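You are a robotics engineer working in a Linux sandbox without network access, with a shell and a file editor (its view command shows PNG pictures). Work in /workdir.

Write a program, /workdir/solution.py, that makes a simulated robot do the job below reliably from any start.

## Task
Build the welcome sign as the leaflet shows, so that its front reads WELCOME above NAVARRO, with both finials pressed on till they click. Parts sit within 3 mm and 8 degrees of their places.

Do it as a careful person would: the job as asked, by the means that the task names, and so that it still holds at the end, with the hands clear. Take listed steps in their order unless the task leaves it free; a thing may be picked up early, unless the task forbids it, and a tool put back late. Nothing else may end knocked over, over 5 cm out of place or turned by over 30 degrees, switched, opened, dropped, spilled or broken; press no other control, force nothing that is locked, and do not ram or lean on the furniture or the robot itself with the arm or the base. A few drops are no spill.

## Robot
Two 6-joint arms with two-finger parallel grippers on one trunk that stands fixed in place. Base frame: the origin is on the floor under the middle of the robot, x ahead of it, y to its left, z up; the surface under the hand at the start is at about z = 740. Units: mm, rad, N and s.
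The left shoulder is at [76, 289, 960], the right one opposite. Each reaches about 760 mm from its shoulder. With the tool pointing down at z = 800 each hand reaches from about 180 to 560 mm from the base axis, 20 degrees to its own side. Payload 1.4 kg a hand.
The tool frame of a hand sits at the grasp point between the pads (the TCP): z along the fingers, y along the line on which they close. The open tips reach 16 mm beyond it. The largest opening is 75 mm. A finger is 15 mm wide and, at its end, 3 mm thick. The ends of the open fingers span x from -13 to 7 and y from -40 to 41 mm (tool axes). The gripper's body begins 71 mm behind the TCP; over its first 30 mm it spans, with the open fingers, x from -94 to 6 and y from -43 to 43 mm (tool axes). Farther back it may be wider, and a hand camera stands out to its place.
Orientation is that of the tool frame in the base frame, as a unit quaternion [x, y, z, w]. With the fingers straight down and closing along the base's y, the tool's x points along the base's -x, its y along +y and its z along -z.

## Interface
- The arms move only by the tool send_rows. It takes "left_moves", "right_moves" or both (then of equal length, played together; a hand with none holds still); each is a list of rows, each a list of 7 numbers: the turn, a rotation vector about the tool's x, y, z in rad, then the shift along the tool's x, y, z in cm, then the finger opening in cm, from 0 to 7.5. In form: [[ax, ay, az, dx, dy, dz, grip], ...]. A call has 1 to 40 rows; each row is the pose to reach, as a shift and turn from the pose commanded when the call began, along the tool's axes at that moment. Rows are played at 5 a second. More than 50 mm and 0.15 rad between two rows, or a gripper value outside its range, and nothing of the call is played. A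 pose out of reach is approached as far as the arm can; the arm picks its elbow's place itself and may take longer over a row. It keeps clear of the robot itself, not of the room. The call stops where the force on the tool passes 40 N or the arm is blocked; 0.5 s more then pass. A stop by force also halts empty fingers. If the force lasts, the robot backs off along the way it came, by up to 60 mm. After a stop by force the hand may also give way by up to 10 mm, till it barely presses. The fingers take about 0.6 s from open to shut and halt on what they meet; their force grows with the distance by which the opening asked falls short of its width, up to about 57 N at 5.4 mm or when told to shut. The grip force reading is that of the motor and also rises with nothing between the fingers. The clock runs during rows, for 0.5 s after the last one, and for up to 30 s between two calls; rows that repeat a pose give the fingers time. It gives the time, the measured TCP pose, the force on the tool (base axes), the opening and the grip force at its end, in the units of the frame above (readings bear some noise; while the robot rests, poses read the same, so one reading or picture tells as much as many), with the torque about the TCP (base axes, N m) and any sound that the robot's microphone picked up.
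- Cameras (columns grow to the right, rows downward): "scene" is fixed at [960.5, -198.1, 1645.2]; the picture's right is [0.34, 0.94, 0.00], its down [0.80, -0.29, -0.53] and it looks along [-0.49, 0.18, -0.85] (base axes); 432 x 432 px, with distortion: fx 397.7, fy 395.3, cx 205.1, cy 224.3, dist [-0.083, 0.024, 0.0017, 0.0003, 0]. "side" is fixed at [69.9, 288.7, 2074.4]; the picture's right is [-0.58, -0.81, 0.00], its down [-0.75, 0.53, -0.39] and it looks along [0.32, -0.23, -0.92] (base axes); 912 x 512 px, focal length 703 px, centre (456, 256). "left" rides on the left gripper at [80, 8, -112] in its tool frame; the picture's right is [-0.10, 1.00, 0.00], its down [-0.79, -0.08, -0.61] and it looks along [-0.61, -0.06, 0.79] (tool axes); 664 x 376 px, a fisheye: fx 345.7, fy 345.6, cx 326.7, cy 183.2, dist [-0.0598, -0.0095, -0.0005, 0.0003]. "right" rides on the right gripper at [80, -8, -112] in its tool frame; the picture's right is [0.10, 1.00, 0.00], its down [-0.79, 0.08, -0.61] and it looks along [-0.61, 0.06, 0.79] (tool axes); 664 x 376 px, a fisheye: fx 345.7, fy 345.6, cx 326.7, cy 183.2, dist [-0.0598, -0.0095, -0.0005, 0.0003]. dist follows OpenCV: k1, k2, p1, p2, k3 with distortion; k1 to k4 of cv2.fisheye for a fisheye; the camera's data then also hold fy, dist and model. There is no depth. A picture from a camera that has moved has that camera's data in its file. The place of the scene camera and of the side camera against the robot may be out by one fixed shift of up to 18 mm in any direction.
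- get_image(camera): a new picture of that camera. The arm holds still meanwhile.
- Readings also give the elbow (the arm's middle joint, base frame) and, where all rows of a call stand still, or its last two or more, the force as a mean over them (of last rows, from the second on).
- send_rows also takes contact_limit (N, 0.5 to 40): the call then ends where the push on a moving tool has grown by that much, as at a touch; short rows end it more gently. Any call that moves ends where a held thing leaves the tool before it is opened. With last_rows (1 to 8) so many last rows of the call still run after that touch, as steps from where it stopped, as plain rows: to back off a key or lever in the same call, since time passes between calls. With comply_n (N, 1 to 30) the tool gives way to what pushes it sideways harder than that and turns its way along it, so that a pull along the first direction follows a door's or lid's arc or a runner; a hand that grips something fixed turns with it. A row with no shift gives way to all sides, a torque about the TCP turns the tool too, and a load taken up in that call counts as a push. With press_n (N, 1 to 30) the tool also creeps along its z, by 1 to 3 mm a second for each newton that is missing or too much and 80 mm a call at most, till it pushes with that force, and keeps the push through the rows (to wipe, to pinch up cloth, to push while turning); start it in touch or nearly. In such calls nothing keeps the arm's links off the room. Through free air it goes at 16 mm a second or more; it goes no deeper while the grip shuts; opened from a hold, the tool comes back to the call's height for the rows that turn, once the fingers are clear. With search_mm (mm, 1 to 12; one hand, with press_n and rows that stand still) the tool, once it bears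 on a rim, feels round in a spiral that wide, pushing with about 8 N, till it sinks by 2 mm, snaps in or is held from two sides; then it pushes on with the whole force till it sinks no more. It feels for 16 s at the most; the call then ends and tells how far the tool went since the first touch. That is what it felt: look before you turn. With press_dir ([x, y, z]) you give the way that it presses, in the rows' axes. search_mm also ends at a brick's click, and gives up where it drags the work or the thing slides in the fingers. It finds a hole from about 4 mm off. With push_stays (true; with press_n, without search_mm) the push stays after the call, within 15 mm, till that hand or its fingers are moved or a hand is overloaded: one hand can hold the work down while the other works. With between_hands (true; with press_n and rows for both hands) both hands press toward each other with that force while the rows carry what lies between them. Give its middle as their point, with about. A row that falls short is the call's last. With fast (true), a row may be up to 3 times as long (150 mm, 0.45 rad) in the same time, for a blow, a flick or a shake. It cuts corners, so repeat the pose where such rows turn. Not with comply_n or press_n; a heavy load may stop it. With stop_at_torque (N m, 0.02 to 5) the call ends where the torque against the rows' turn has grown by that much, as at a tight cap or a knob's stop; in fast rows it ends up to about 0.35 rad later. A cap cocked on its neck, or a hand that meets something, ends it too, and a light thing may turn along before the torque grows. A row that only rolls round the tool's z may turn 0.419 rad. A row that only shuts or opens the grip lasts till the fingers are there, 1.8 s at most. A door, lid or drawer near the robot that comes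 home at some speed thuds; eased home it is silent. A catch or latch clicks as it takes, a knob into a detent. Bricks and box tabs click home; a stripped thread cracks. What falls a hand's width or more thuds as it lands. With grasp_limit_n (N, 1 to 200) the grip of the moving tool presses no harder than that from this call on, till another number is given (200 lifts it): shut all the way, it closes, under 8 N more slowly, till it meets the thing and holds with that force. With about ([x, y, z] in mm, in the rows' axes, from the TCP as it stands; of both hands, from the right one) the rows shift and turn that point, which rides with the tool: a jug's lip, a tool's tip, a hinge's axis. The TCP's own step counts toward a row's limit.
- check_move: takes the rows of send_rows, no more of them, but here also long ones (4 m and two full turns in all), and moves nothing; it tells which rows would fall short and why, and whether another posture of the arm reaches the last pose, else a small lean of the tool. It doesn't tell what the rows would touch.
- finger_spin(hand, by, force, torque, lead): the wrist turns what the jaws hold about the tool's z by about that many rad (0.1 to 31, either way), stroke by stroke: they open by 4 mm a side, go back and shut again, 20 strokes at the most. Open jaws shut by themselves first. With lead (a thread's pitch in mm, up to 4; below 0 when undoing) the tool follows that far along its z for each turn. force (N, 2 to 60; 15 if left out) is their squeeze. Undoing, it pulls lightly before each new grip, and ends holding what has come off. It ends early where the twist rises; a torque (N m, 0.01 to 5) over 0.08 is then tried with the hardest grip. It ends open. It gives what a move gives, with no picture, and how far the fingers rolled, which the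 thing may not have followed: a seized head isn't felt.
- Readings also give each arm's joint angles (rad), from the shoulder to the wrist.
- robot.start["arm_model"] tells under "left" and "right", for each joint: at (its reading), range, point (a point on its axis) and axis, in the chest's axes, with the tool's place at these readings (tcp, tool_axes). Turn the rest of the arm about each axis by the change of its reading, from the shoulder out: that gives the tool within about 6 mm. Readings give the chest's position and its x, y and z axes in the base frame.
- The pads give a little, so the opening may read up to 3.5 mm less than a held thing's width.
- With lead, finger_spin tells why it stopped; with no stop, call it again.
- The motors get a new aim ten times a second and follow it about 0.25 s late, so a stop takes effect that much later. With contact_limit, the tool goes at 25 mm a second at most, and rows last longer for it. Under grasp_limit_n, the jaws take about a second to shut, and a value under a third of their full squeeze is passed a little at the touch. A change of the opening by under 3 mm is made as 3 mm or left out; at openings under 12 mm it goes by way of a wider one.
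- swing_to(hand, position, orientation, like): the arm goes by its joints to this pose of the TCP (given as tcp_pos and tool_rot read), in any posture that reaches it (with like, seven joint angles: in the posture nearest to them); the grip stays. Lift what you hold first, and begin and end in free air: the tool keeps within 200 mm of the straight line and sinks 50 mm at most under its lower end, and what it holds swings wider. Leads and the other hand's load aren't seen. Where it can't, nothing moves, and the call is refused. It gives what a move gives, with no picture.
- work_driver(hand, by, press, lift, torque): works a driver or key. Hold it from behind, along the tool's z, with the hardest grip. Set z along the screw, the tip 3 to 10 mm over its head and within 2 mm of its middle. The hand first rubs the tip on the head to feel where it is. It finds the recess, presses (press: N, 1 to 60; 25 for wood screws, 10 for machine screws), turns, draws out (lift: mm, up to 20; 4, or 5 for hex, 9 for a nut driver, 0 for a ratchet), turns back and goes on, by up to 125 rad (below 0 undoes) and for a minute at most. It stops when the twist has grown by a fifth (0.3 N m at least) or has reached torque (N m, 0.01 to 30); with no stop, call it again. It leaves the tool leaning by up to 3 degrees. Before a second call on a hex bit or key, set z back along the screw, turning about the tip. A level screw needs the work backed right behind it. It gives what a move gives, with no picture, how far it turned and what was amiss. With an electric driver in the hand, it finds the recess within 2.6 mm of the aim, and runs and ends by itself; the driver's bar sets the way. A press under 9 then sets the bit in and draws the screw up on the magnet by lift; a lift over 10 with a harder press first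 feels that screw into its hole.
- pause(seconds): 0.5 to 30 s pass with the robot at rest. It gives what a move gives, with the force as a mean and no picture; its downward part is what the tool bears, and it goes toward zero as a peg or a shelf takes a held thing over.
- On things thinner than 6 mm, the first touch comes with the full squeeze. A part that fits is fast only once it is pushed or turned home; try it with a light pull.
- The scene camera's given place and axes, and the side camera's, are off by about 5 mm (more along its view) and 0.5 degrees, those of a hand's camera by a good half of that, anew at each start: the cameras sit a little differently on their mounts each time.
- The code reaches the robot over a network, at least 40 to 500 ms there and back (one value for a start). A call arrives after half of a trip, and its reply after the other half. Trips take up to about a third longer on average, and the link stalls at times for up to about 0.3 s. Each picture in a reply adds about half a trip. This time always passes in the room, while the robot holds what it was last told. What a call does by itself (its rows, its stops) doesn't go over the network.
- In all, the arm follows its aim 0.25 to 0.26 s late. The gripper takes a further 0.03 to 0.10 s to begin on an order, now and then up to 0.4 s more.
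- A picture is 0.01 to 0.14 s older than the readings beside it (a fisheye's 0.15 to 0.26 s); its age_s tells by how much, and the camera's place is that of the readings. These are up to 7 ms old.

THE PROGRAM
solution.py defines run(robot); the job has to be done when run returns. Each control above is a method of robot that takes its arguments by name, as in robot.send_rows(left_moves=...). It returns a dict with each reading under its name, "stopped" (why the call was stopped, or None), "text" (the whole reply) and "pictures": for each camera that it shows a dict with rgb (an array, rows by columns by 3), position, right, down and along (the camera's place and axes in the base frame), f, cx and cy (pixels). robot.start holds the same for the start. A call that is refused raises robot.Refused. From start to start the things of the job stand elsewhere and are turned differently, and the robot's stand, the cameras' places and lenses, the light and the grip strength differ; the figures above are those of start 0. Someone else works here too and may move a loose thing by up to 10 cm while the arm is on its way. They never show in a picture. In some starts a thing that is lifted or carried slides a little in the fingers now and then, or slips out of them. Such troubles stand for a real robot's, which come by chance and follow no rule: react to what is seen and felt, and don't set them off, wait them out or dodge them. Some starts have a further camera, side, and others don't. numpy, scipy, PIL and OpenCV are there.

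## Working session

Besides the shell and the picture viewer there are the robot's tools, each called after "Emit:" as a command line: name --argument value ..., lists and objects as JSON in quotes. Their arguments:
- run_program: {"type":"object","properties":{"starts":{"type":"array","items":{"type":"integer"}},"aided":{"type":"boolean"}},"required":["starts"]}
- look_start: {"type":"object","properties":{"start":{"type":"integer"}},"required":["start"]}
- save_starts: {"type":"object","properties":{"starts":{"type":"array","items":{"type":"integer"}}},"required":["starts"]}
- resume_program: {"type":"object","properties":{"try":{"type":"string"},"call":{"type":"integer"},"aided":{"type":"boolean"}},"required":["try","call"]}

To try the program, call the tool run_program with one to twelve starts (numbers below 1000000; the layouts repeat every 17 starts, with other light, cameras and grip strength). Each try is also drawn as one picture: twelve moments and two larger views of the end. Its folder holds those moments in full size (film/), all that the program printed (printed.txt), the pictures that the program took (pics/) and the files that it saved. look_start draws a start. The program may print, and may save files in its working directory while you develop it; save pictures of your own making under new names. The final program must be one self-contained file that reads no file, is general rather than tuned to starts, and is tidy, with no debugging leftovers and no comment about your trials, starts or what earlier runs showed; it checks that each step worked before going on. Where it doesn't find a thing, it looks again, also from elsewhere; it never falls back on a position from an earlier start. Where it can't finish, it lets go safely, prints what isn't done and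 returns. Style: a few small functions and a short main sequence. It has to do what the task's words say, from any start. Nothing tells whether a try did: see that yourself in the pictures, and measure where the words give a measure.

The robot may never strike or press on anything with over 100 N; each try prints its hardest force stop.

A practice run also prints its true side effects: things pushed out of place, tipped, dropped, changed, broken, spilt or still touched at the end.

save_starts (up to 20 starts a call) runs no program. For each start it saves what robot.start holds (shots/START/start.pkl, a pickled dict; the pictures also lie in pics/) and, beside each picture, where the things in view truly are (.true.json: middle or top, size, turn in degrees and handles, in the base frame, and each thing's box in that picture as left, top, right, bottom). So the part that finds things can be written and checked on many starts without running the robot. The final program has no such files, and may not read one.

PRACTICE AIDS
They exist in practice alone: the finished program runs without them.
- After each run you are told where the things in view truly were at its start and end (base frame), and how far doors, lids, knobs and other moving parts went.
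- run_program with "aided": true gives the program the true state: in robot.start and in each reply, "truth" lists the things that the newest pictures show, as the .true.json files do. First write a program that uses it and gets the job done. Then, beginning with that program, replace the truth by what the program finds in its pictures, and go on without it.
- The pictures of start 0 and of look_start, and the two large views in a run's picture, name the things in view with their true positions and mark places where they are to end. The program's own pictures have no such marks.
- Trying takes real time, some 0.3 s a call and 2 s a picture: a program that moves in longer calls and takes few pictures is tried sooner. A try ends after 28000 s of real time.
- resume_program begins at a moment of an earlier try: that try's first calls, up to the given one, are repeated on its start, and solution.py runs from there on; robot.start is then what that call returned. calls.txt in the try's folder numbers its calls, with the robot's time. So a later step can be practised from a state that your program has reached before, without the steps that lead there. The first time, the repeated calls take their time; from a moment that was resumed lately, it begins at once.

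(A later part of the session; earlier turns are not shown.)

```bash
cd /workdir; cat src/30_vision.py src/33_read.py src/35_find.py
```

```text
# ---------------------------------------------------------------- pictures

def hand_hulls(opening):
    """Convex pieces, as points in the tool frame, that cover the gripper as its own camera sees it."""
    hulls = [list(itertools.product((-94, 9), np.linspace(-62, 62, 9), (-70, -105)))]
    for s in (-1, 1):
        rings = [[(x, s * (opening / 2 + y), z) for x in (back, 7) for y in (0, thick)] for z, back, thick in FINGER]
        hulls += [a + b for a, b in zip(rings, rings[1:])]
    return [np.array(hull, float) for hull in hulls]


def table_colour(rgb):
    """The colour of the green table in a camera's picture."""
    smooth = cv2.GaussianBlur(rgb.astype(np.float32), (0, 0), 2) + 1
    red, green = smooth[..., 0], smooth[..., 1]
    lit = green > 50
    greenest = np.percentile((red / green)[lit], 15)
    return np.median(smooth[lit & (red / green < greenest + 0.06)], axis=0)


class View:
    """A hand camera's picture, with the camera's pose and maps of the colours in it."""

    def __init__(self, picture, camera, table, mount, opening):
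        self.focal = np.array([picture["f"], picture["fy"]])
        self.middle, self.bend = np.array([picture["cx"], picture["cy"]]), np.array(picture["dist"])
        self.camera, self.tool = camera, camera @ inv(mount)
        self.rgb, self.balance = np.ascontiguousarray(picture["rgb"], np.uint8), np.float32([0.81, 1, 0.835] / table)
        red, green, blue = cv2.split(cv2.GaussianBlur(self.rgb * self.balance, (0, 0), 0.8) + 0.06)
        warm, cold = np.log(red / green), np.log(blue / green)
        tint = warm + 0.4 * cold  # from green to red, and much the same in blue shade and in yellow sun
        brass = ramp(cold, -0.42, -0.55) * ramp(tint, 0.15, 0.07) * ramp(warm, -0.1, 0.0)
        colours = (ramp(tint, -0.195, -0.135) * ramp(tint, 0.13, 0.07) * ramp(cold, -0.3, -0.2),
                   np.maximum(ramp(warm, 0.15, 0.27) * ramp(tint, -0.05, 0.03), ramp(tint, 0.08, 0.15)),
                   ramp(warm, 0.0, 0.08) * ramp(cold, -0.1, -0.2) * ramp(tint, -0.15, -0.08) * ramp(tint, 0.24, 0.16),
                   brass, ramp(tint, -0.135, -0.195) * (1 - brass), ramp(green, 0.75, 0.55))
        self.colours = [np.uint8(255 * colour) for colour in colours]
        self.lens = self.lens_mask()
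        self.clear = blank(self.lens, (self.project(apply(self.tool, hull)) for hull in hand_hulls(opening)))
        self.clear = cv2.erode(self.clear, np.ones((3, 3)))

    def lens_mask(self):
        """Where the fisheye's circle holds a picture."""
        inside = np.zeros(self.rgb.shape[:2], np.uint8)
        cv2.circle(inside, tuple(int(c) for c in self.middle), int(0.93 * self.focal[0]), 255, -1)
        inside[:4], inside[-4:], inside[:, :4], inside[:, -4:] = 0, 0, 0, 0
        return inside

    @property
    def eye(self):
        return self.camera[:3, 3]

    def project(self, points):
        x, y, z = np.moveaxis((points - self.eye) @ self.camera[:3, :3], -1, 0)
        radius = np.hypot(x, y) + 1e-9
        angle = np.minimum(np.arctan2(radius, z), 1.45)
        scale = angle * np.polyval([*self.bend[::-1], 1], angle * angle) / radius
        return np.stack([x * scale, y * scale], -1) * self.focal + self.middle

    def light(self, pixels):
        """The picture at these pixels, balanced so that the table has the same colour in every camera."""
        return sample(self.rgb, pixels, cv2.INTER_CUBIC) * 255 * self.balance

    def shows(self, points):
        """Which of the points lie in the picture and clear of the gripper."""
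        return sample(self.clear, self.project(np.reshape(points, (1, -1, 3))))[0] > 0.99

    def pixels_at(self, height):
        """Where the places of the table's map, raised by a height, lie in the picture."""
        coarse = self.project(plane(shift(z=TABLE + height), MAP_X[::2] + CELL / 2, MAP_Y[::2] + CELL / 2))
        return cv2.resize(np.float32(coarse), (len(MAP_X), len(MAP_Y)))


def blank(mask, groups):
    """A copy of a mask, with the convex hull of each group of pixels set to 0."""
    mask = mask.copy()
    for pixels in groups:
        cv2.fillConvexPoly(mask, cv2.convexHull(np.int32(pixels.round())), 0)
    return mask


def sample(image, pixels, smooth=cv2.INTER_LINEAR):
    """The image's values, from 0 to 1, at pixels given as an array of shape (n, m, 2)."""
    return cv2.remap(image, np.float32(pixels), None, smooth) / np.float32(255)


def plane(M, xs, ys):
    """The grid of points xs by ys in a pose's x-y plane."""
    return apply(M, np.stack([*np.meshgrid(xs, ys), np.zeros((len(ys), len(xs)))], -1))


def cover(view, solid, where, others):
    """How much of a part's solid the view shows in its colour; 1 if the view cannot tell."""
    points = apply(where, solid.centre + 0.65 * (solid.points - solid.centre))
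    seen = view.shows(points) & ~blocked(points, view.eye, others)
    if seen.mean() < 0.7 or np.linalg.norm(points[0] - view.eye) > 330:
        return 1.0
    return sample(view.colours[solid.colour], view.project(points[None, seen])).mean()


# ---------------------------------------------------------------- fitting a shape's edges

STEP = 0.5
SWEEPS = np.kron(np.eye(6), np.linspace(-3.5, 3.5, 30)[:, None])


class Scan:
    """How strongly a view shows an edge along the normal of each visible edge sample of a shape."""

    def __init__(self, view, shape, where, others, reach):
        rows = shape.edges(apply(inv(where), view.eye))
        points = apply(where, rows[:, :3])
        pixels = view.project(points)
        clear = view.lens if isinstance(shape, Fingers) else view.clear
        seen = (sample(clear, pixels[None])[0] > 0.99) & ~blocked(points, view.eye, [Part(shape, where), *others])
        for part in (part for part in others if part.host and shape.holes):
            seen &= (rows[:, 9] != HOLE) | (distances(points, part) > 3)
        rows, self.points, self.pixels = rows[seen], points[seen], pixels[seen]
        self.count = len(rows)
        if not self.count:
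            return
        along, inward = (view.project(self.points + 0.1 * rows[:, i:i + 3] @ where[:3, :3].T) - self.pixels for i in (3, 6))
        along = unit(along)
        self.normals = along[:, ::-1] * [1, -1]
        self.normals *= np.where((self.normals * inward).sum(1) > 0, -1, 1)[:, None]
        self.offsets = np.arange(-reach - 3, reach + 3.01, STEP)
        across = self.pixels[:, None] + self.offsets[:, None] * self.normals[:, None]
        profile = sum(view.light(across + k * along[:, None]) for k in (-1, 0, 1)) / 3
        inside = np.zeros(across.shape[:2], np.float32)
        for colour in np.unique(rows[:, 10]).astype(int):
            inside[rows[:, 10] == colour] = sample(view.colours[colour], across[rows[:, 10] == colour])
        inside = np.maximum(inside, 0.8 * ramp(profile.max(-1), 0.2, 0.1))
        self.lit = profile.max((1, 2)) > 0.25
        drop = profile[:, 4:-8] - profile[:, 8:-4]
        self.slope = np.where(rows[:, 9:10] == HOLE, np.maximum(drop[..., 0], 0), np.linalg.norm(drop, axis=-1))
        fitting = np.maximum(inside[:, :-12], inside[:, 2:-10])
        fitting = np.where(rows[:, 9:10] == CREASE, np.minimum(fitting, inside[:, 10:-2]), fitting)
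        level = np.minimum(profile[:, 4:-8].max(-1), profile[:, 8:-4].max(-1))
        self.strength = fitting * self.slope / (self.slope + 0.04 + 0.08 * level)
        self.offsets = self.offsets[6:-6]
        arms = self.points - apply(where, middle_of(shape))
        moves = [np.eye(3)[i] for i in range(3)] + [np.radians(np.cross(np.eye(3)[i], arms)) for i in range(3)]
        self.gain = np.stack([((view.project(self.points + 0.1 * m) - self.pixels) * self.normals).sum(1) * 10
                              for m in moves], 1)

    def peaks(self):
        """Each sample's best edge: its offset in pixels and its strength."""
        before, at, after = self.slope[:, :-2], self.slope[:, 1:-1], self.slope[:, 2:]
        worth = self.strength[:, 1:-1] * ((at >= before) & (at > after))
        best = (worth * np.exp(-0.7 * (self.offsets[1:-1] / self.offsets[-1]) ** 2)).argmax(1)
        i = np.arange(self.count)
        a, b, c = before[i, best], at[i, best], after[i, best]
        finer = np.clip(0.5 * (a - c) / np.minimum(a - 2 * b + c, -1e-9), -1, 1)
        return self.offsets[best + 1] + finer * STEP, worth[i, best]


def moved(where, shape, step):
    """The pose after a step along and about the base frame's axes through the shape's middle."""
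    middle = apply(where, middle_of(shape))
    return shift(*middle) @ nudge(step) @ shift(*-middle) @ where


class Fit:
    """The pose at which a shape's edges lie best on those in the views.

    doubt holds the standard deviations of the guess, along and about the given axes. share tells
    how many of the visible edge samples were met, and count how many there are.
    """

    def __init__(self, views, shape, guess, doubt, others=(), axes=np.eye(3), search=True):
        self.shape, self.others, self.pose = shape, others, guess
        self.views = views
        self.spread = np.kron(np.eye(2), axes) * np.array(doubt, float)
        self.state, self.share, self.count = np.zeros(6), 0.0, 0
        if search:
            self.search(guess)
        for _ in range(5):
            if self.refine(guess, 3.5) < 0.5:
                break
        self.refine(guess, 2.0)
        if shape is FINIAL and cover(views[0], shape.solids[1], self.pose, others) < 0.45:
            self.share /= 2  # the ball looks the same wherever the collar points

    def scans(self, reach):
        others = [part.along_with(self.shape, self.pose) for part in self.others]
        return [s for s in (Scan(v, self.shape, self.pose, others, reach) for v in self.views) if s.count]

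    def search(self, guess):
        """Tries many poses within the doubt, ever closer around the best ones."""
        dice = np.random.default_rng(0)
        for width, reach in ((1.0, 24), (0.4, 10)):
            scans = self.scans(reach)
            if not scans:
                return
            gain = np.vstack([s.gain for s in scans]) @ self.spread
            strength = np.vstack([s.strength for s in scans])
            telling = (gain @ inv(gain.T @ gain + 10 * np.eye(6)) * gain).sum(1)
            weight = (telling / telling.sum() + 1 / len(gain)) / 2
            tries = dice.normal(size=(700, 6)) * width
            for blur in (3, 2, 1.5, 1):
                soft = np.pad(cv2.GaussianBlur(np.float32(strength), (13, 1), blur), ((0, 0), (1, 1)))
                column = np.clip(np.rint((tries @ gain.T + reach) / STEP).astype(int) + 1, 0, soft.shape[1] - 1)
                worth = soft[np.arange(len(soft)), column] @ weight - 0.004 * ((self.state + tries) ** 2).sum(1)
                best = tries[np.argsort(-worth)[:14]]
                near = np.repeat(best, 22, 0) + dice.normal(size=(308, 6)) * 0.1 * width * blur
                tries = np.vstack([best, near, best[0] + SWEEPS * width])
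            self.state = self.state + best[0]
            self.pose = moved(guess, self.shape, self.spread @ self.state)

    def refine(self, guess, reach):
        """Moves the edges onto the nearest ones seen; returns how many pixels they went."""
        scans = self.scans(reach)
        self.count = sum(s.lit.sum() for s in scans)
        if not self.count:
            return 0
        gain = np.vstack([s.gain for s in scans]) @ self.spread
        offset, strength = np.hstack([s.peaks() for s in scans])
        change = np.zeros(6)
        for width in np.geomspace(reach / 2, reach / 4, 5):
            weight = ramp(strength, 0.15, 0.6) / (1 + ((offset - gain @ change) / width) ** 2) ** 2
            change = np.linalg.solve(gain.T @ (gain * weight[:, None]) + np.eye(6), gain.T @ (weight * offset) - self.state)
        self.state = self.state + change
        self.pose = moved(guess, self.shape, self.spread @ self.state)
        met = (strength > 0.3) & (np.abs(offset - gain @ change) < 0.8)
        self.share = met[np.hstack([s.lit for s in scans])].mean()
        return np.abs(gain @ change).max()

    @property
    def met(self):
        return self.share * self.count

    def good(self, share=0.55, count=25):
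        return self.share >= share and self.count >= count
# ---------------------------------------------------------------- reading a block's letter

GLYPHS = {  # width and height in mm, and strokes as x-y digit pairs on a grid from 0 to 8
    "A": (19, 22, "004880 2262"), "C": (19, 21, "827150301103051738587786"), "E": (16, 21, "80000888 0474"),
    "L": (15, 21, "080080"), "M": (18, 18, "0008418880"), "N": (16, 22, "00088088"),
    "O": (18, 19, "50718385775838170503113050"), "R": (17, 22, "00086887856303 4380"),
    "V": (19, 22, "084088"), "W": (20, 16, "0820476088")}
FACES = ((shift(0, -8, 29) @ turn(x=90), 1.0), (shift(0, 0, 46), 0.43))
FLIPS = (np.eye(4), turn(z=180), shift(z=46) @ turn(x=180), shift(z=46) @ turn(y=180))


def glyph(letter, size):
    """The letter as a dark-on-white picture of 27 by 29 pixels of a millimetre."""
    width, height, strokes = GLYPHS[letter]
    picture = np.full((29 * 4, 27 * 4), 255, np.uint8)
    for stroke in strokes.split():
        points = (np.array(list(stroke), float).reshape(-1, 2) / 8 - 0.5) * [width, -height] * size
        cv2.polylines(picture, [np.int32(points * 4 + [54, 58])], False, 0, 14, cv2.LINE_AA)
    return cv2.GaussianBlur(np.float32(cv2.resize(picture, (27, 29), interpolation=cv2.INTER_AREA)), (0, 0), 1.0)


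TEMPLATES = {letter: [glyph(letter, size) for size in (0.92, 1.0, 1.08)] for letter in GLYPHS}


def letter_scores(view, where, others=()):
    """How well each letter matches the front and top of a block at this pose; above 0 speaks for it."""
    scores = np.zeros(len(GLYPHS))
    for face, scale in FACES:
        grid = plane(where @ face, np.arange(-15, 16) * scale, np.arange(16, -17, -1) * scale)
        pixels = view.project(grid)
        detail = np.linalg.det([pixels[16, 17] - pixels[16, 16], pixels[17, 16] - pixels[16, 16]])
        inner = grid[5:-5:2, 5:-5:2].reshape(-1, 3)
        seen = (view.shows(inner) & ~blocked(inner, view.eye, others)).mean()
        if detail > 0.1 and seen > 0.9:
            picture = view.light(pixels).mean(-1)
            picture = np.minimum(picture / (cv2.blur(cv2.dilate(picture, np.ones((7, 7))), (7, 7)) + 0.02), 0.92)
            match = [max(cv2.matchTemplate(picture, t, cv2.TM_CCOEFF_NORMED).max() for t in sizes) for sizes in TEMPLATES.values()]
            scores += (np.array(match) * ramp(picture[5:-5, 5:-5].std(), 0.02, 0.05) - 0.5) * min(detail, 1)
    return scores
# ---------------------------------------------------------------- finding parts on the table

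CELL = 2.0
MAP_X, MAP_Y = np.arange(132, 900, CELL), np.arange(-680, 680, CELL)


def column_map(views, colour, heights, known=()):
    """For each place on the table, how many of the views show this colour at all the heights above it.

    What the known parts account for is left out.
    """
    bodies = [apply(part.pose, solid.points + 2 * np.sign((solid.points - solid.centre).round(3)))
              for part in known for solid in part.shape.solids if solid.colour == colour]
    total, seen = np.zeros((2, len(MAP_Y), len(MAP_X)), np.float32)
    for view in views:
        pixels, unknown = [view.pixels_at(height) for height in heights], blank(view.clear, map(view.project, bodies))
        clear = np.min([sample(unknown, p) for p in pixels], axis=0) * ramp(from_point(view.eye), 650, 350)
        total += clear * np.min([sample(view.colours[colour], p) for p in pixels], axis=0)
        seen += clear
    return np.float32((total + 0.003) / (seen + 0.01))


def from_point(point):
    """A map of the distance from a point."""
    return np.hypot(*np.meshgrid(MAP_X - point[0], MAP_Y - point[1]))


def footprints(chart, size, yaws, least):
    """Poses on the table where the chart shows a rectangle of this size, the clearest first."""
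    radius = int(np.hypot(*size) / 2 / CELL) + 4
    x, y = np.meshgrid(*[np.arange(-radius, radius + 1) * CELL] * 2)
    scores = []
    for yaw in np.radians(yaws):
        beyond = np.maximum(np.abs(x * np.cos(yaw) + y * np.sin(yaw)) - size[0] / 2,
                            np.abs(y * np.cos(yaw) - x * np.sin(yaw)) - size[1] / 2)
        inside, ring = ramp(beyond, 0.5, -1.5), (beyond > 1) & (beyond < 6)
        scores.append(cv2.filter2D(chart, -1, np.float32(inside / inside.sum() - 0.8 * ring / ring.sum())))
    best, which = np.max(scores, axis=0), np.argmax(scores, axis=0)
    rows, columns = np.nonzero((best > least) & (best == cv2.dilate(best, np.ones((7, 7)))))
    order = np.argsort(-best[rows, columns])
    return [shift(MAP_X[c], MAP_Y[r], TABLE) @ turn(z=yaws[which[r, c]]) for r, c in zip(rows[order], columns[order])]


def base_spots(view):
    """The poses at which the view may show the sign's base."""
    return [spot @ shift(z=26) for spot in footprints(column_map([view], WOOD, [26]), (344, 116), np.arange(-140, -39, 3), 0.25)[:4]]


def best_views(views, shape, where):
    """The views that show most of a part at this pose, the best first."""
    points = apply(where, shape.points)
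    shown = {view: view.shows(points).mean() for view in views}
    return sorted((view for view in views if shown[view] > 0.65),
                  key=lambda view: np.linalg.norm(view.eye - points.mean(0)) / shown[view] ** 4)


def read_block(fits, flips):
    """The block that these fits show, turned so that its letter reads right, with each letter's score."""
    first = fits[0].pose
    turns = [min(FLIPS, key=lambda flip: np.linalg.norm(step_of(inv(first) @ fit.pose @ flip))) for fit in fits]
    scores = np.array([sum(letter_scores(fit.views[0], fit.pose @ t @ flip, fit.others) for fit, t in zip(fits, turns))
                       for flip in flips])
    best = scores.max(1).argmax()
    return Part(BLOCK, first @ FLIPS[best], scores[best])


def sunk(shape, where, others):
    """How deep a part at this pose would be in the table or in other parts."""
    points = apply(where, shape.points)
    return -min(0, points[:, 2].min() - TABLE, *(distances(points, other).min() for other in others))


def fits_near(views, shape, guess, doubt, others):
    """How well the views bear out a guess, from 0 to 1, and their good fits that agree with the best one, which comes first."""
    least = 0.75 if doubt is PROPPED else shape.least
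    doubt = np.multiply(doubt, [1, 1, 1, 0.3, 0.3, 0.3] if shape in (RAIL, HOLDER) else 1)
    fits = sorted((Fit([view], shape, guess, doubt, others) for view in best_views(views, shape, guess)[:3]), key=lambda fit: -fit.share * fit.good(0))
    agreed = [fit for fit in fits if fit.good(least) and distances(apply(fit.pose, shape.points), Part(shape, fits[0].pose)).max() < 9
              and sunk(shape, fit.pose, others) < sunk(shape, guess, others) + 6]
    return np.mean([fit.share if fit in agreed else 0.3 for fit in fits] or [0]), agreed


def part_at(views, shape, guesses, doubt, others):
    """The part that the views show best near one of the guesses, or None.

    One view will do if it is a very clear one, or if the part stands as it did at the start.
    """
    support, fits = max((fits_near(views, shape, guess, doubt, others) for guess in guesses), key=lambda found: found[0])
    if fits:
        part = read_block(fits, FLIPS[:2] if doubt is UPRIGHT else FLIPS) if shape is BLOCK else Part(shape, fits[0].pose)
        part.support, read = support - 0.12 * (doubt is PROPPED), part.scores.max() if shape is BLOCK else 1
        plain = doubt is UPRIGHT and read > 0.15
        return part if plain or ((len(fits) > 1 or part.support > 0.75) and read > -0.05) else None


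FORWARD, BACKWARD, SIDEWAYS = turn(x=90), turn(x=-90), turn(y=90)
LARGE = (  # how parts stand or lie: the heights to look for their colour at, their outline and their turns
    (RAIL, [4, 21], (344, 32), [np.eye(4)]), (HOLDER, [3, 22], (140, 70), [np.eye(4)]))
STANDING = (*LARGE, (BLOCK, [10, 25, 40], (34, 20), [np.eye(4)]), (FINIAL, [8, 29], (22, 22), [np.eye(4)]),
            (POST, [28, 54, 80], (26, 26), [turn(z=yaw) for yaw in (0, 30, 60)]))
FALLEN = ((BLOCK, [4, 14], (32, 46), [FORWARD]), (BLOCK, [6, 28], (46, 18), [SIDEWAYS]),
          (FINIAL, [8, 16], (22, 36), [turn(x=86), turn(x=-86)]), (RAIL, [31], (344, 22), [FORWARD, BACKWARD]),
          (POST, [6, 20], (24, 76), [shift(y=-12) @ FORWARD, shift(y=12) @ BACKWARD]))
UPRIGHT, FLAT, PROPPED = (5, 5, 0.5, 0.5, 0.5, 10), (5, 5, 1.5, 1.5, 1.5, 10), (6, 6, 6, 14, 14, 14)
STOCK = {RAIL: 1, HOLDER: 1, BLOCK: 14, POST: 2, FINIAL: 2}


def lacking(parts, shape):
    return sum(part.shape is shape for part in parts) < STOCK[shape]


def wanted(parts, part):
    """Whether such a part is lacking, and no other one is where it is."""
    foot = apply(part.pose, [0, 0, 22]) if part.shape is POST else part.middle
    return lacking(parts, part.shape) and all(distances(np.array([part.middle, foot]), other).min() > 3 for other in parts)


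def guesses_for(views, parts, area, looks, floor=0):
    """Lacking shapes, each with a group of poses at which the views may show it, on a floor that high above the table."""
    for shape, heights, size, facings in (look for look in looks if lacking(parts, look[0])):
        for holder in (part for part in parts if part.shape is HOLDER and shape is POST and tilt(facings[0]) < 45):
            yield from ((shape, [holder.pose @ shift(x, 0, 24 - TENON)]) for x in (-35, 35))
        chart = column_map(views, shape.solids[0].colour, np.add(heights, floor), parts) * area
        count = 2 * (STOCK[shape] - sum(part.shape is shape for part in parts)) + 2
        for spot in footprints(chart, size, np.arange(-180, 0, 3 if shape is RAIL else 10), 0.25)[:count]:
            yield shape, [shift(z=floor) @ spot @ shift(*facing[:3, 3]) @ resting(shape, facing) for facing in facings]


def sightings(views, parts, groups, doubt):
    """The lacking parts that the views show near these groups of guesses."""
    for shape, guesses in groups:
        if wanted(parts, Part(shape, guesses[0])):
            part = part_at(views, shape, guesses, doubt, list(parts))
            if part:
                log("   seen", part, part.pose, part.support)
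                yield part


def admit(parts, seen):
    for part in seen:
        if wanted(parts, part):
            log("found", part, part.pose, part.support)
            parts.append(part)


def stray(views, parts, area):
    """The place, over the table or the base, where the views show the colour of a lacking part most clearly, or None."""
    colours = {shape.solids[0].colour for shape in (BLOCK, FINIAL, POST, RAIL) if lacking(parts, shape)}
    charts = [np.max([area * 0] + [area * column_map(views, colour, [height], parts) for colour in colours], axis=0) for height in (10, 38)]
    chart = cv2.blur(np.where(over(parts[0]), *charts[::-1]), (9, 9))
    row, column = np.unravel_index(chart.argmax(), chart.shape)
    return np.array([MAP_X[column], MAP_Y[row], TABLE + 10]) if chart.max() > 0.35 else None


def over(base, margin=0):
    """A map of the places that the base covers."""
    return distances(plane(shift(z=TABLE + 13), MAP_X, MAP_Y), base) < margin
```

```bash
cd /workdir; cat src/40_arm.py src/45_calibrate.py
```

```text
# ---------------------------------------------------------------- the arms

OPEN, EMPTY = 75.0, 6.0
STIFFNESS = np.array([80, 80, 80, 10, 10, 10])  # N m for each rad by which a joint is commanded past where it stands
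STICTION = np.array([0.4, 0.55, -0.55, 1, 1, 1])  # degrees of shaking that free the joints of their friction
ERROR_DOUBT = np.array([0.7, 1, 1.5, 2.5, 2, 2] + [0.4, 0.4] + [10, 6, 4] + [1, 1, 1, 0.4, 0.4, 0.4])
NO_FORCE = np.zeros(3)


def camera_of(picture):
    axes = np.array([picture["right"], picture["down"], picture["along"]]).T
    return pose(Rotation.from_matrix(axes).as_matrix(), picture["position"])


def from_robot(tools, mount):
    """The room that the hand and its camera have to the robot's stand and shoulders."""
    x, y, z = np.moveaxis((tools @ mount)[..., :3, 3], -1, 0)
    from_stand = np.hypot(np.maximum(x - 160, 0), np.maximum(z - 843, 0)) - 30
    return np.min([from_stand, np.hypot(x - 60, np.abs(y) - 300) - 110, tools[..., 0, 3] - 192], axis=0)


def eased(count):
    share = np.arange(1, count + 1) / count
    return share * share * (3 - 2 * share)


def row_count(start, goal, pace):
    step = step_of(inv(start) @ goal)
    return int(1.5 * max(np.linalg.norm(step[:3]) / pace, np.linalg.norm(step[3:]) / min(pace / 2, 7))) + 1


class Arm:
    """One arm with its camera. All its poses are true ones, corrected by the calibration."""

    def __init__(self, robot, name, side):
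        self.robot, self.name, self.side = robot, name, side
        self.error, self.droop, self.strain, self.heard = np.zeros(len(ERROR_DOUBT)), np.zeros(6), 0, ""
        self.note(robot.start)
        picture = robot.start["pictures"][name]
        self.given_mount = self.mount = inv(self.read) @ camera_of(picture)
        self.table = table_colour(picture["rgb"])
        self.command, self.goal, self.grip, self.held, self.hold = self.read, self.pose, OPEN, None, None
        self.rest = aim((280, 420 * side, 955), 0, 5)

    def note(self, reply):
        self.reply = reply
        self.read = pose(Rotation.from_quat(reply[self.name + "_tool_rot"]).as_matrix(), reply[self.name + "_tcp_pos"])
        self.pose = self.corrected(self.read, self.error)
        self.opening = reply[self.name + "_gripper_width"]
        self.heard += str(reply.get("heard", ""))

    @staticmethod
    def joint_error(q, error):
        """Offsets of the joints and their sag under the arm's weight."""
        return error[:6] + [0, error[6] * np.sin(np.radians(q[1])), 0, error[7] * np.sin(np.radians(q[1:4].sum())), 0, 0]

    def corrected(self, read, error):
        q = inverse(self.side, read)
        true = forward(self.side, q + self.joint_error(q, error)) @ inv(forward(self.side, q)) @ read
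        return shift(*error[8:11]) @ true @ nudge(error[11:])

    def true_joints(self, goals):
        return inverse(self.side, shift(*-self.error[8:11]) @ goals @ inv(nudge(self.error[11:])))

    def joints(self, goal):
        """The joints' readings with the tool at the goal, or as near as they allow."""
        q = self.true_joints(goal)
        return np.clip(q - self.joint_error(q, self.error), JOINT_LOW - 1.5, JOINT_HIGH + 1.5)

    def tool_at(self, q):
        return self.corrected(forward(self.side, q), self.error)

    def from_robot(self, q):
        """The room to the robot's body at these joint readings, both as it is read and as it truly is."""
        true = shift(*self.error[8:11]) @ forward(self.side, q + self.error[:6])
        return np.minimum(from_robot(forward(self.side, q), self.given_mount), from_robot(true, self.mount) + 5)

    def leeway(self, goals):
        """Degrees that the nearest joint has left to its limit; below 0 a goal is out of reach or too near the robot."""
        q = self.true_joints(goals) - self.error[:6]
        return np.minimum(np.minimum(q - JOINT_LOW, JOINT_HIGH - q).min(-1), self.from_robot(q) - 2)

    def give(self, q, force, lever=NO_FORCE):
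        """Degrees by which the soft joints give when the tool pushes with a force (N) at a lever from the TCP."""
        here = forward(self.side, q)
        moves = [forward(self.side, q + np.degrees(1e-4) * joint) @ inv(here) for joint in np.eye(6)]
        point = here[:3, 3] + lever
        return np.degrees([(apply(move, point) - point) @ force / 0.1 for move in moves] / STIFFNESS)

    def call(self, control, **arguments):
        try:
            return getattr(self.robot, control)(**arguments)
        except self.robot.Refused as refusal:
            self.goal = self.corrected(self.command, self.error)
            raise Trouble(f"{control} was refused: {refusal}") from refusal

    def look(self):
        picture = self.call("get_image", camera=self.name)["pictures"][self.name]
        read = camera_of(picture) @ inv(self.given_mount)
        view = View(picture, self.corrected(read, self.error) @ self.mount, self.table, self.mount, self.opening)
        view.read, self.read, self.pose = read, read, view.tool
        return view

    def anchor(self):
        """Commands the arm outright, in free air, since rows count from the last commanded pose."""
        self.note(self.call("swing_to", hand=self.name, position=self.command[:3, 3].tolist(),
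                            orientation=Rotation.from_matrix(self.command[:3, :3]).as_quat().tolist()))

    def play(self, angles):
        """Plays joint angles, one set a row."""
        if self.from_robot(np.array(angles)).min() < min(self.from_robot(inverse(self.side, self.read)) - 6, -8):
            self.goal = self.corrected(self.command, self.error)
            raise Trouble(f"the {self.name} hand would come too near the robot")
        self.strain = 0
        commands = in_small_steps(self.command, [forward(self.side, q + self.droop) for q in angles])
        for first in range(0, len(commands), 40):
            steps = [step_of(inv(self.command) @ command) for command in commands[first:first + 40]]
            rows = [[*np.radians(s[3:]).tolist(), *(s[:3] / 10).tolist(), float(self.grip) / 10] for s in steps]
            self.note(self.call("send_rows", **{self.name + "_moves": rows}))
            self.command = commands[first:first + 40][-1]
            if self.reply["stopped"] or "out of reach" in self.reply["text"]:
                short, self.command = np.linalg.norm((self.command - self.read)[:3, 3]), self.read
                if self.reply["stopped"] or short > 12:
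                    self.goal = self.pose
                    raise Trouble(self.reply["stopped"] or f"the {self.name} arm fell short of its goal")
        if self.held and self.opening < EMPTY:
            raise Trouble(f"the {self.held} has slipped out of the fingers")

    def move(self, goal, pace=40.0):
        """Moves the tool along a straight line, by about pace mm a row at most."""
        angles = [self.joints(blend(self.goal, goal, share)) for share in eased(row_count(self.goal, goal, pace))]
        self.goal = goal
        self.play(angles + angles[-1:])

    def feel(self, *steps, lever=NO_FORCE, shake=0.7, calm=10):
        """Goes through steps of (goal, force, rows), shaking the joints so that friction bends neither way nor force."""
        angles, start, strain = [], self.goal, self.strain
        for goal, force, count in steps:
            give = self.give(self.joints(goal), force, lever)
            angles += [self.joints(blend(start, goal, t)) + strain + (give - strain) * t for t in np.arange(1, count + 1) / count]
            start, strain = goal, give
        sizes = np.r_[np.full(len(angles), shake), np.linspace(shake, 0, calm + 1)]
        angles, self.goal = angles + angles[-1:] * (calm + 1), start
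        self.play([q + STICTION * size * (-1) ** (i // 2) for i, (q, size) in enumerate(zip(angles, sizes))])
        self.strain = strain

    def settle(self, goal):
        """Brings the tool to a goal in free air as exactly as can be, and learns how far the arm droops there."""
        for _ in range(3):
            self.feel((goal, NO_FORCE, row_count(self.goal, goal, 12)))
            log("   settled", goal[:3, 3] - self.pose[:3, 3], self.droop)
            self.droop = np.clip(self.droop + 0.65 * (self.joints(goal) - inverse(self.side, self.read)), -2.5, 2.5)
            if np.linalg.norm(goal[:3, 3] - self.pose[:3, 3]) < 2.5:
                return

        self.grip = opening
        self.play([self.joints(self.goal)] * 4)


def in_small_steps(start, commands):
    """The commands with rows put in wherever a step would be too long for one."""
    rows = []
    for command in commands:
        step = step_of(inv(start) @ command)
        count = int(max(np.linalg.norm(step[:3]) / 48, np.linalg.norm(step[3:]) / 8)) + 1
        rows += [blend(start, command, (i + 1) / count) for i in range(count)]
        start = command
    return rows
# ---------------------------------------------------------------- calibration

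UNCALIBRATED = (10, 9, 9, 2.2, 2.2, 2.5)
HIGH = 935.0


def looking_at(arm, point, yaw, lean, distance):
    """The tool pose from which the camera sees the point clear of the fingers."""
    tool = aim((0, 0, 0), yaw, lean)
    return shift(*(point - apply(tool @ arm.mount, np.array([0, -0.25, 0.97]) * distance))) @ tool


def find_base(view):
    """The fit of the sign's base wherever the view shows it, or None."""
    fits = [Fit([view], BASE, spot, UNCALIBRATED) for spot in base_spots(view)]
    return max((fit for fit in fits if fit.good(0.5, 120)), key=lambda fit: fit.met, default=None)


def first_sight_of_base(arm):
    for x, y, yaw, lean in ((440, 120, -10, 22), (330, 80, -10, 8), (400, 160, -25, 12), (330, 0, 0, 15)):
        arm.move(aim((x, y * arm.side, HIGH + 25), yaw * arm.side, lean))
        view = arm.look()
        fit = find_base(view)
        if fit:
            return view, fit.pose
    raise Trouble("the sign's base was not found")


def varied_outlooks(arm, view, base, count):
    """Tool poses that show the whole base, in postures as unlike as can be, in a handy order."""
    outline = apply(base, BASE.edges(np.array([0, 0, 200]))[::4, :3])
    goals = []
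    for yaw, lean, along, across, far in np.random.default_rng(0).uniform((-75, -5, -80, -50, 200), (35, 45, 80, 50, 390), (900, 5)):
        goal = looking_at(arm, apply(base, [along, across, 0]), yaw * arm.side, lean, far)
        if goal[2, 3] > HIGH - 20 and goal[1, 3] * arm.side > -60 and goal[0, 3] < base[0, 3] + 40 and arm.leeway(goal) > 4:
            if view.shows(apply(view.tool @ inv(goal), outline)).mean() > 0.88:
                goals.append(goal)
    angles = inverse(arm.side, np.array([view.tool] + goals))
    apart = np.linalg.norm(angles[:, None] - angles, axis=-1)
    chosen, tour = [0], [0]
    for _ in goals[:count]:
        chosen.append(apart[chosen].min(0).argmax())
    while len(tour) < len(chosen):
        tour.append(min(set(chosen) - set(tour), key=lambda i: apart[tour[-1], i]))
    return [goals[i - 1] for i in tour[1:]]


def calibration_views(arm):
    """Views of the base from many sides, each with the base's pose in it."""
    view, base = first_sight_of_base(arm)
    sights = []
    for goal in varied_outlooks(arm, view, base, 10):
        arm.move(goal)
        view = arm.look()
        fit = Fit([view], BASE, base, UNCALIBRATED)
        fit = fit if fit.good(0.78, 200) else find_base(view)
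        if fit and fit.good(0.7, 200):
            sights.append((view, base := fit.pose))
    arm.move(arm.rest)
    return sights


def calibrate_mount(arm, views):
    """Finds where the camera sits against the fingers."""
    fits = [(view, Fit([view], Fingers(), view.tool, (4, 4, 4, 0, 0, 0))) for view in views]
    shifts = [(inv(view.tool) @ fit.pose)[:3, 3] for view, fit in fits if fit.good(0.6)]
    if shifts:
        arm.mount = shift(*-np.median(shifts, axis=0)) @ arm.mount


def calibrate(arms):
    """Finds the errors of both arms' joints and returns the pose of the base."""
    for arm in arms:
        arm.anchor()
        arm.move(arm.rest)
    for _ in range(3):
        sights = [calibration_views(arm) for arm in arms]
        if min(map(len, sights)) < 5:
            continue
        for arm, seen in zip(arms, sights):
            calibrate_mount(arm, [view for view, _ in seen])
        first = sights[0][0][1]
        doubt = np.r_[ERROR_DOUBT, ERROR_DOUBT]

        def base_at(x):
            return shift(x[-3], x[-2], TABLE + 26) @ turn(z=x[-1])

        def misfits(x):
            return np.array([step_of(inv(base_at(x) @ inv(base) @ view.camera @ inv(arm.mount)) @ arm.corrected(view.read, error))
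                             for arm, seen, error in zip(arms, sights, np.split(x[:-3], 2)) for view, base in seen])

        x = np.r_[0 * doubt, first[:2, 3], heading(first)]
        for loss in ("linear", "soft_l1"):
            x = least_squares(lambda x: np.r_[(misfits(x) / [1, 1, 1, 0.2, 0.2, 0.2]).ravel(), x[:-3] / doubt],
                              x, loss=loss, f_scale=1.5, diff_step=None, x_scale=np.r_[doubt, 3, 3, 1], max_nfev=8).x
        log("calibration", len(sights[0]), len(sights[1]), np.median(np.abs(misfits(x)), 0), np.abs(misfits(x)).max(0), x[:6], x[17:23])
        if np.percentile(np.linalg.norm(misfits(x)[:, :3], axis=1), 80) < 3:
            for arm, error in zip(arms, np.split(x[:-3], 2)):
                arm.error = error
                arm.note(arm.reply)
                arm.goal = arm.corrected(arm.command, error)
            return base_at(x)
    raise Trouble("the arms could not be calibrated on the sign's base")
```

```bash
cd /workdir; cat src/50_scene.py
```

```text
# ---------------------------------------------------------------- the scene

ROWS = "NAVARRO", "WELCOME"


def row(word, host, y):
    return [(BLOCK, letter, host, shift(PITCH * (i - 3), y, -SLOT_DEPTH)) for i, letter in enumerate(word)]


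STEPS = (  # in the leaflet's order: the part, its letter, what it goes into, and where
    row(ROWS[0], BASE, -ROW_Y) + [(POST, "", BASE, shift(x, ROW_Y, -TENON)) for x in (POST_X, -POST_X)]
    + [(RAIL, "", BASE, shift(0, ROW_Y, SHOULDER - TENON + 22))] + [(FINIAL, "", RAIL, shift(x)) for x in (-POST_X, POST_X)]
    + row(ROWS[1], RAIL, 0))


def steps_left(scene):
    return [(shape, letter, host, local) for shape, letter, host, local in STEPS if not any(
        part.host and part.host.shape is host and np.linalg.norm(part.local[:3, 3] - local[:3, 3]) < 10
        for part in scene.all(shape) if part.host not in scene.arms)]


@functools.lru_cache(maxsize=None)
def hand_points(opening):
    """Points on the fingers, the gripper's body and the wrist, in the tool frame."""
    z, back, thick = np.array(FINGER[::-1]).T
    rings = [(x, side * (opening / 2 + y), at) for at in (16, 8, 0, -8, -16, -26, -38, -50, -62)
             for x in np.linspace(min(np.interp(at, z, back), -11), 6.5, 4)
             for y in (0, np.interp(at, z, thick)) for side in (-1, 1)]
    return np.vstack([rings, skin(np.array([-44, 0, -110]), np.array([53, 50, 41]), 18), skin(np.array([-44, 0, -185]), np.full(3, 33), 22)])


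def hand_corners(opening):
    """The fingertips, and the gripper's body with some room to spare."""
    return np.vstack([skin([-2, 0, 16], np.array([9, opening / 2 + 2, 0]), 99), skin([-44, 0, -110], np.array([56, 53, 44]), 199)])


CAMERA_POINTS, CAMERA_CORNERS = (skin([0, 2, -9], np.array([20, 19, 16]), gap) for gap in (12, 99))


def on_map(chart, points):
    """A map's values under the points."""
    return chart[np.clip(np.int32((points[..., 1] - MAP_Y[0]) / CELL), 0, len(MAP_Y) - 1),
                 np.clip(np.int32((points[..., 0] - MAP_X[0]) / CELL), 0, len(MAP_X) - 1)]


def depth_in(mask):
    """How far each place lies inside the mask, in mm; below 0 outside it."""
    inside, outside = (cv2.distanceTransform(np.uint8(m), cv2.DIST_L2, 5) for m in (mask, ~mask))
    return np.clip(inside - outside, -200, 200) * CELL


class Scene:
    """The arms, the table and the parts on it."""

    def __init__(self, arms, base):
        self.arms, self.base = arms, Part(BASE, base)
        self.parts, self.last_seen, self.tried, self.finished = [self.base], None, [], False
        self.from_edge = self.from_leaflet = self.area = None

    def chart(self, views):
        """Maps the table's top, and the leaflet that stands on it."""
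        green = cv2.morphologyEx(np.uint8(column_map(views, GREEN, [0]) > 0.5), cv2.MORPH_OPEN, np.ones((5, 5)))
        outline = max(cv2.findContours(green, cv2.RETR_EXTERNAL, cv2.CHAIN_APPROX_SIMPLE)[0], key=cv2.contourArea)
        table = cv2.fillConvexPoly(np.zeros_like(green), cv2.convexHull(outline), 1) > 0
        paper = table & (green == 0) & (cv2.blur(column_map(views, WHITE, [0]), (31, 31)) > 0.33)
        self.from_edge = depth_in(table)
        self.from_leaflet = -depth_in((green == 0) & (depth_in(depth_in(paper) > 35) > -52))
        reach = np.min([from_point((60, 300 * arm_side)) for arm_side in (-1, 1)], axis=0)
        self.area = np.float32((self.from_edge > 14) & (self.from_leaflet > 12) & (reach < 800) & (np.abs(MAP_Y) < 620)[:, None])

    def nearer_arm(self, point):
        return self.arms[int(point[1] < 0)]

    def all(self, shape):
        return [part for part in self.parts if part.shape is shape]

    def others(self, *parts):
        return [part for part in self.parts if part not in parts]

    def riders(self, host, *left_out):
        """The parts that sit in the base or in the rail, but for the rail itself. The posts sit in both."""
        return [part for part in self.others(*self.all(RAIL), *left_out)
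                if part.host is host or (part.shape is POST and part.host is host.host is self.base)]

    def incomplete(self):
        return [shape.name for shape in STOCK if shape is not HOLDER and lacking(self.parts, shape)]

    def empty_seats(self):
        return [(shape, host.pose @ local) for shape, _, kind, local in steps_left(self) for host in self.all(kind)]

    def name_letters(self):
        """Shares out the sign's letters among the blocks so that their scores agree best."""
        blocks, letters = self.all(BLOCK), "".join(ROWS)
        scores = [[block.scores[list(GLYPHS).index(letter)] for letter in letters] for block in blocks]
        for block, letter in zip(*linear_sum_assignment(np.reshape(scores, (-1, len(letters))), maximize=True)):
            blocks[block].letter = letters[letter]

    def forget(self, part):
        log("lost", part, part.pose)
        self.last_seen = part.middle
        if part.host in self.arms:
            part.host.held = None
        for other in self.parts:
            if other.host is part:
                other.put(other.pose)
        self.parts.remove(part)

    def review(self, view, *sighted):
        """Forgets the loose parts that are gone from their places."""
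        for part in self.others(self.base, *sighted):
            if not part.host and cover(view, part.shape.solids[0], part.pose, self.others(part)) < 0.3:
                self.forget(part)

    def room(self, points, ignore=()):
        """How far the nearest of the points is from the table, the leaflet and the parts."""
        height = points[:, 2] - TABLE
        room = height.min() + 4
        if self.from_leaflet is not None:
            room = min(room, (on_map(self.from_leaflet, points) + 0.25 * height).min())
        low, high = points.min(0) - 30, points.max(0) + 30
        for part in self.others(*ignore):
            reach = np.linalg.norm(part.shape.solids[0].half) + 40
            if (low - reach < part.middle).all() and (part.middle < high + reach).all():
                room = min(room, distances(points, part).min())
        return room

    def room_for_hand(self, arm, tool, opening, ignore=()):
        points = np.vstack([hand_points(round(opening)), apply(arm.mount, CAMERA_POINTS)])
        if arm.held:
            points, ignore = np.vstack([points, apply(arm.held.local, arm.held.shape.points)]), (*ignore, arm.held)
        return self.room(apply(tool, points), ignore)


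def sight(scene, view, part, doubt, riders=(), axes=np.eye(3), guesses=(), sure=0.88):
    """Corrects a part's pose from a view of it and of its riders; False if the view does not show it there.

    Unless the fit is sure, the further guesses are tried too, and one that is clearly better is taken.
    """
    shape, others = together(part, riders), scene.others(part, *riders)
    near, far = (Fit([view], shape, part.pose, np.multiply(doubt, times), others, axes) for times in (1, 2.5))
    best = far if far.share > near.share + 0.07 else near
    if not best.good(sure, 18):
        fits = (Fit([view], shape, guess, np.multiply(doubt, 2), others, axes) for guess in guesses)
        better = [fit for fit in fits if fit.good(max(best.share + 0.05, 0.6 if riders else 0.68), 18) and fit.met > 1.1 * best.met]
        best = max(better, key=lambda fit: fit.met, default=best)
    log("   sight", part, step_of(inv(part.pose) @ best.pose), best.share, best.count)
    seen = best.good(shape.least - 0.1, 18)
    if seen:
        part.put(best.pose, part.host)
    return seen


def slots_off(part):
    """The poses of a part with slots that differ from the known one by whole slots, and so look much like it."""
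    return [part.pose @ shift(PITCH * i) for i in (-3, -2, -1, 1, 2, 3) if part.shape.holes]


def way_over(arm, goal, height):
    """Joint angles, row by row, that take the tool up to a height, across, and down to the goal."""
    stops = [arm.goal, *(shift(z=max(height - M[2, 3], 0)) @ M for M in (arm.goal, goal)), goal]
    corners = np.array([arm.joints(stop) for stop in stops])
    lengths = [max(np.linalg.norm(a[:3, 3] - b[:3, 3]) / pace, np.abs(qa - qb).max() / 7) + 1e-3
               for a, b, qa, qb, pace in zip(stops, stops[1:], corners, corners[1:], (25, 42, 25))]
    along = eased(int(1.5 * sum(lengths)) + 1) * sum(lengths)
    return np.array([np.interp(along, np.cumsum([0] + lengths), joint) for joint in corners.T]).T


def travel(scene, arm, goal):
    """Takes the hand to a pose by the lowest way that clears everything, with the other hand at rest."""
    for other in scene.arms:
        if other is not arm and goal is not arm.rest and other.goal is not other.rest:
            travel(scene, other, other.rest)
    opening = arm.opening if arm.held else max(arm.opening, arm.grip)
    ends = [(M[:3, 3], scene.room_for_hand(arm, M, opening) - 3) for M in (arm.goal, goal)]
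    best = (-np.inf, None)
    for height in np.arange(min(arm.goal[2, 3], goal[2, 3]), 1060, 25):
        angles = way_over(arm, goal, height)
        tools = [arm.tool_at(q) for q in np.vstack([angles, (angles[1:] + angles[:-1]) / 2])]
        spare = min(scene.room_for_hand(arm, tool, opening)
                    - min(20, *(room + 0.4 * np.linalg.norm(tool[:3, 3] - end) for end, room in ends)) for tool in tools)
        spare = min(spare, 3 * (arm.from_robot(angles).min() - min(arm.from_robot(angles[[0, -1]]).min() - 1, 8)))
        best = max(best, (spare, angles), key=lambda option: option[0])
        if spare >= 0:
            break
    arm.goal = goal
    arm.play([*best[1], best[1][-1]])


def bearing(arm, point):
    """The direction of a point from the arm's shoulder, in degrees."""
    return np.degrees(np.arctan2(point[1] - 300 * arm.side, point[0] - 60))


def outlook(scene, arm, point, swerve, height):
    """A tool pose from which the camera looks down on a point as steeply as it can, or None."""
    yaw = bearing(arm, point) + swerve
    for outward, rise, lean in itertools.product((0, 30, 60, 100), (0, 35, 70), range(-22, 45, 4)):
        near, far = (looking_at(arm, point + [outward, 0, 0], yaw, lean, distance) for distance in (0, 1))
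        goal = near + (far - near) * (height + rise - near[2, 3]) / (far - near)[2, 3]
        if arm.leeway(goal) > 5 and scene.room_for_hand(arm, goal, OPEN) > 20:
            return goal


def look_at(scene, arm, points, swerves=(0,)):
    """Views of these points, each from these sides, with the fingers wide open unless they hold something."""
    views, arm.grip = [], 0 if arm.held else OPEN
    for point, swerve in itertools.product(points, swerves):
        goal = outlook(scene, arm, point, swerve, TABLE + 175)
        if goal is not None:
            travel(scene, arm, goal)
            views.append(arm.look())
    return views


def look_everywhere(scene, scatter):
    grid = np.array([(350, -190), (350, -50), (330, 130), (210, 110), (210, -50), (210, -190), (20, -120)])
    views = []
    for arm in scene.arms:
        points = np.c_[(grid + DICE.uniform(-scatter, scatter, grid.shape)) * [-arm.side, 1], np.full(len(grid), -16)]
        views += look_at(scene, arm, apply(scene.base.pose, points), [DICE.uniform(-scatter, scatter) / 2])
    return views


def look_around(scene, point):
    points = np.array([(0, 0, 0), (-50, 80, 0), (70, 0, 0), (-50, -80, 0)]) + [*point[:2], TABLE + 10]
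    return look_at(scene, scene.nearer_arm(point), points)


def locate_base(scene, views):
    """Corrects the base's pose from the best view of it, even if it has gone far."""
    base = scene.base
    for view in best_views(views, BASE, base.pose)[:3]:
        if sight(scene, view, base, (5, 5, 2, 0.4, 0.4, 2), scene.riders(base), guesses=slots_off(base) + base_spots(view)):
            return base.put(level(base.pose, TABLE + 26))


def look_into(scene, spot, swerve):
    """Looks closely at a place where a part may be: standing, fallen or propped up, on the table, on the base or in its seat."""
    log("stray", spot)
    views = look_at(scene, scene.nearer_arm(spot), [spot], np.array([-30, 0, 30]) + swerve)
    groups = [(shape, [where]) for shape, where in scene.empty_seats() if np.linalg.norm(where[:3, 3] - spot) < 150]
    for floor, area in ((0, ~over(scene.base, -12)), (26, over(scene.base, 12))):
        if (area & (from_point(spot) < 60)).any():
            groups += guesses_for(views, scene.parts, scene.area * area * (from_point(spot) < 170), STANDING + FALLEN, floor)
    seen = [part for doubt in (FLAT, PROPPED) for part in sightings(views, scene.parts, groups, doubt)]
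    admit(scene.parts, sorted(seen, key=lambda part: -part.support))


def survey(scene):
    """Looks for the parts whose places are not known, until all are found. One that got lost is looked at closely."""
    for attempt in range(5):
        if not scene.incomplete():
            break
        lost, swerve = scene.last_seen is not None, DICE.uniform(-10, 10) * attempt
        views = look_around(scene, scene.last_seen) if lost and attempt == 0 else look_everywhere(scene, 15 * attempt)
        if scene.area is None:
            scene.chart(views)
        locate_base(scene, views)
        for view in views:
            scene.review(view)
        area = scene.area.copy()
        admit(scene.parts, sightings(views, scene.parts, guesses_for(views, scene.parts, area, LARGE if lost else STANDING), UPRIGHT))
        for _ in range(6):
            spot = stray(views, scene.parts, area)
            if spot is not None:
                look_into(scene, spot, swerve)
                area[from_point(spot) < 45] = 0
        if lost and scene.incomplete():
            look_into(scene, scene.last_seen, swerve)
    if scene.incomplete():
        raise Stuck("could not find every " + " and ".join(scene.incomplete()))
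    scene.name_letters()
```

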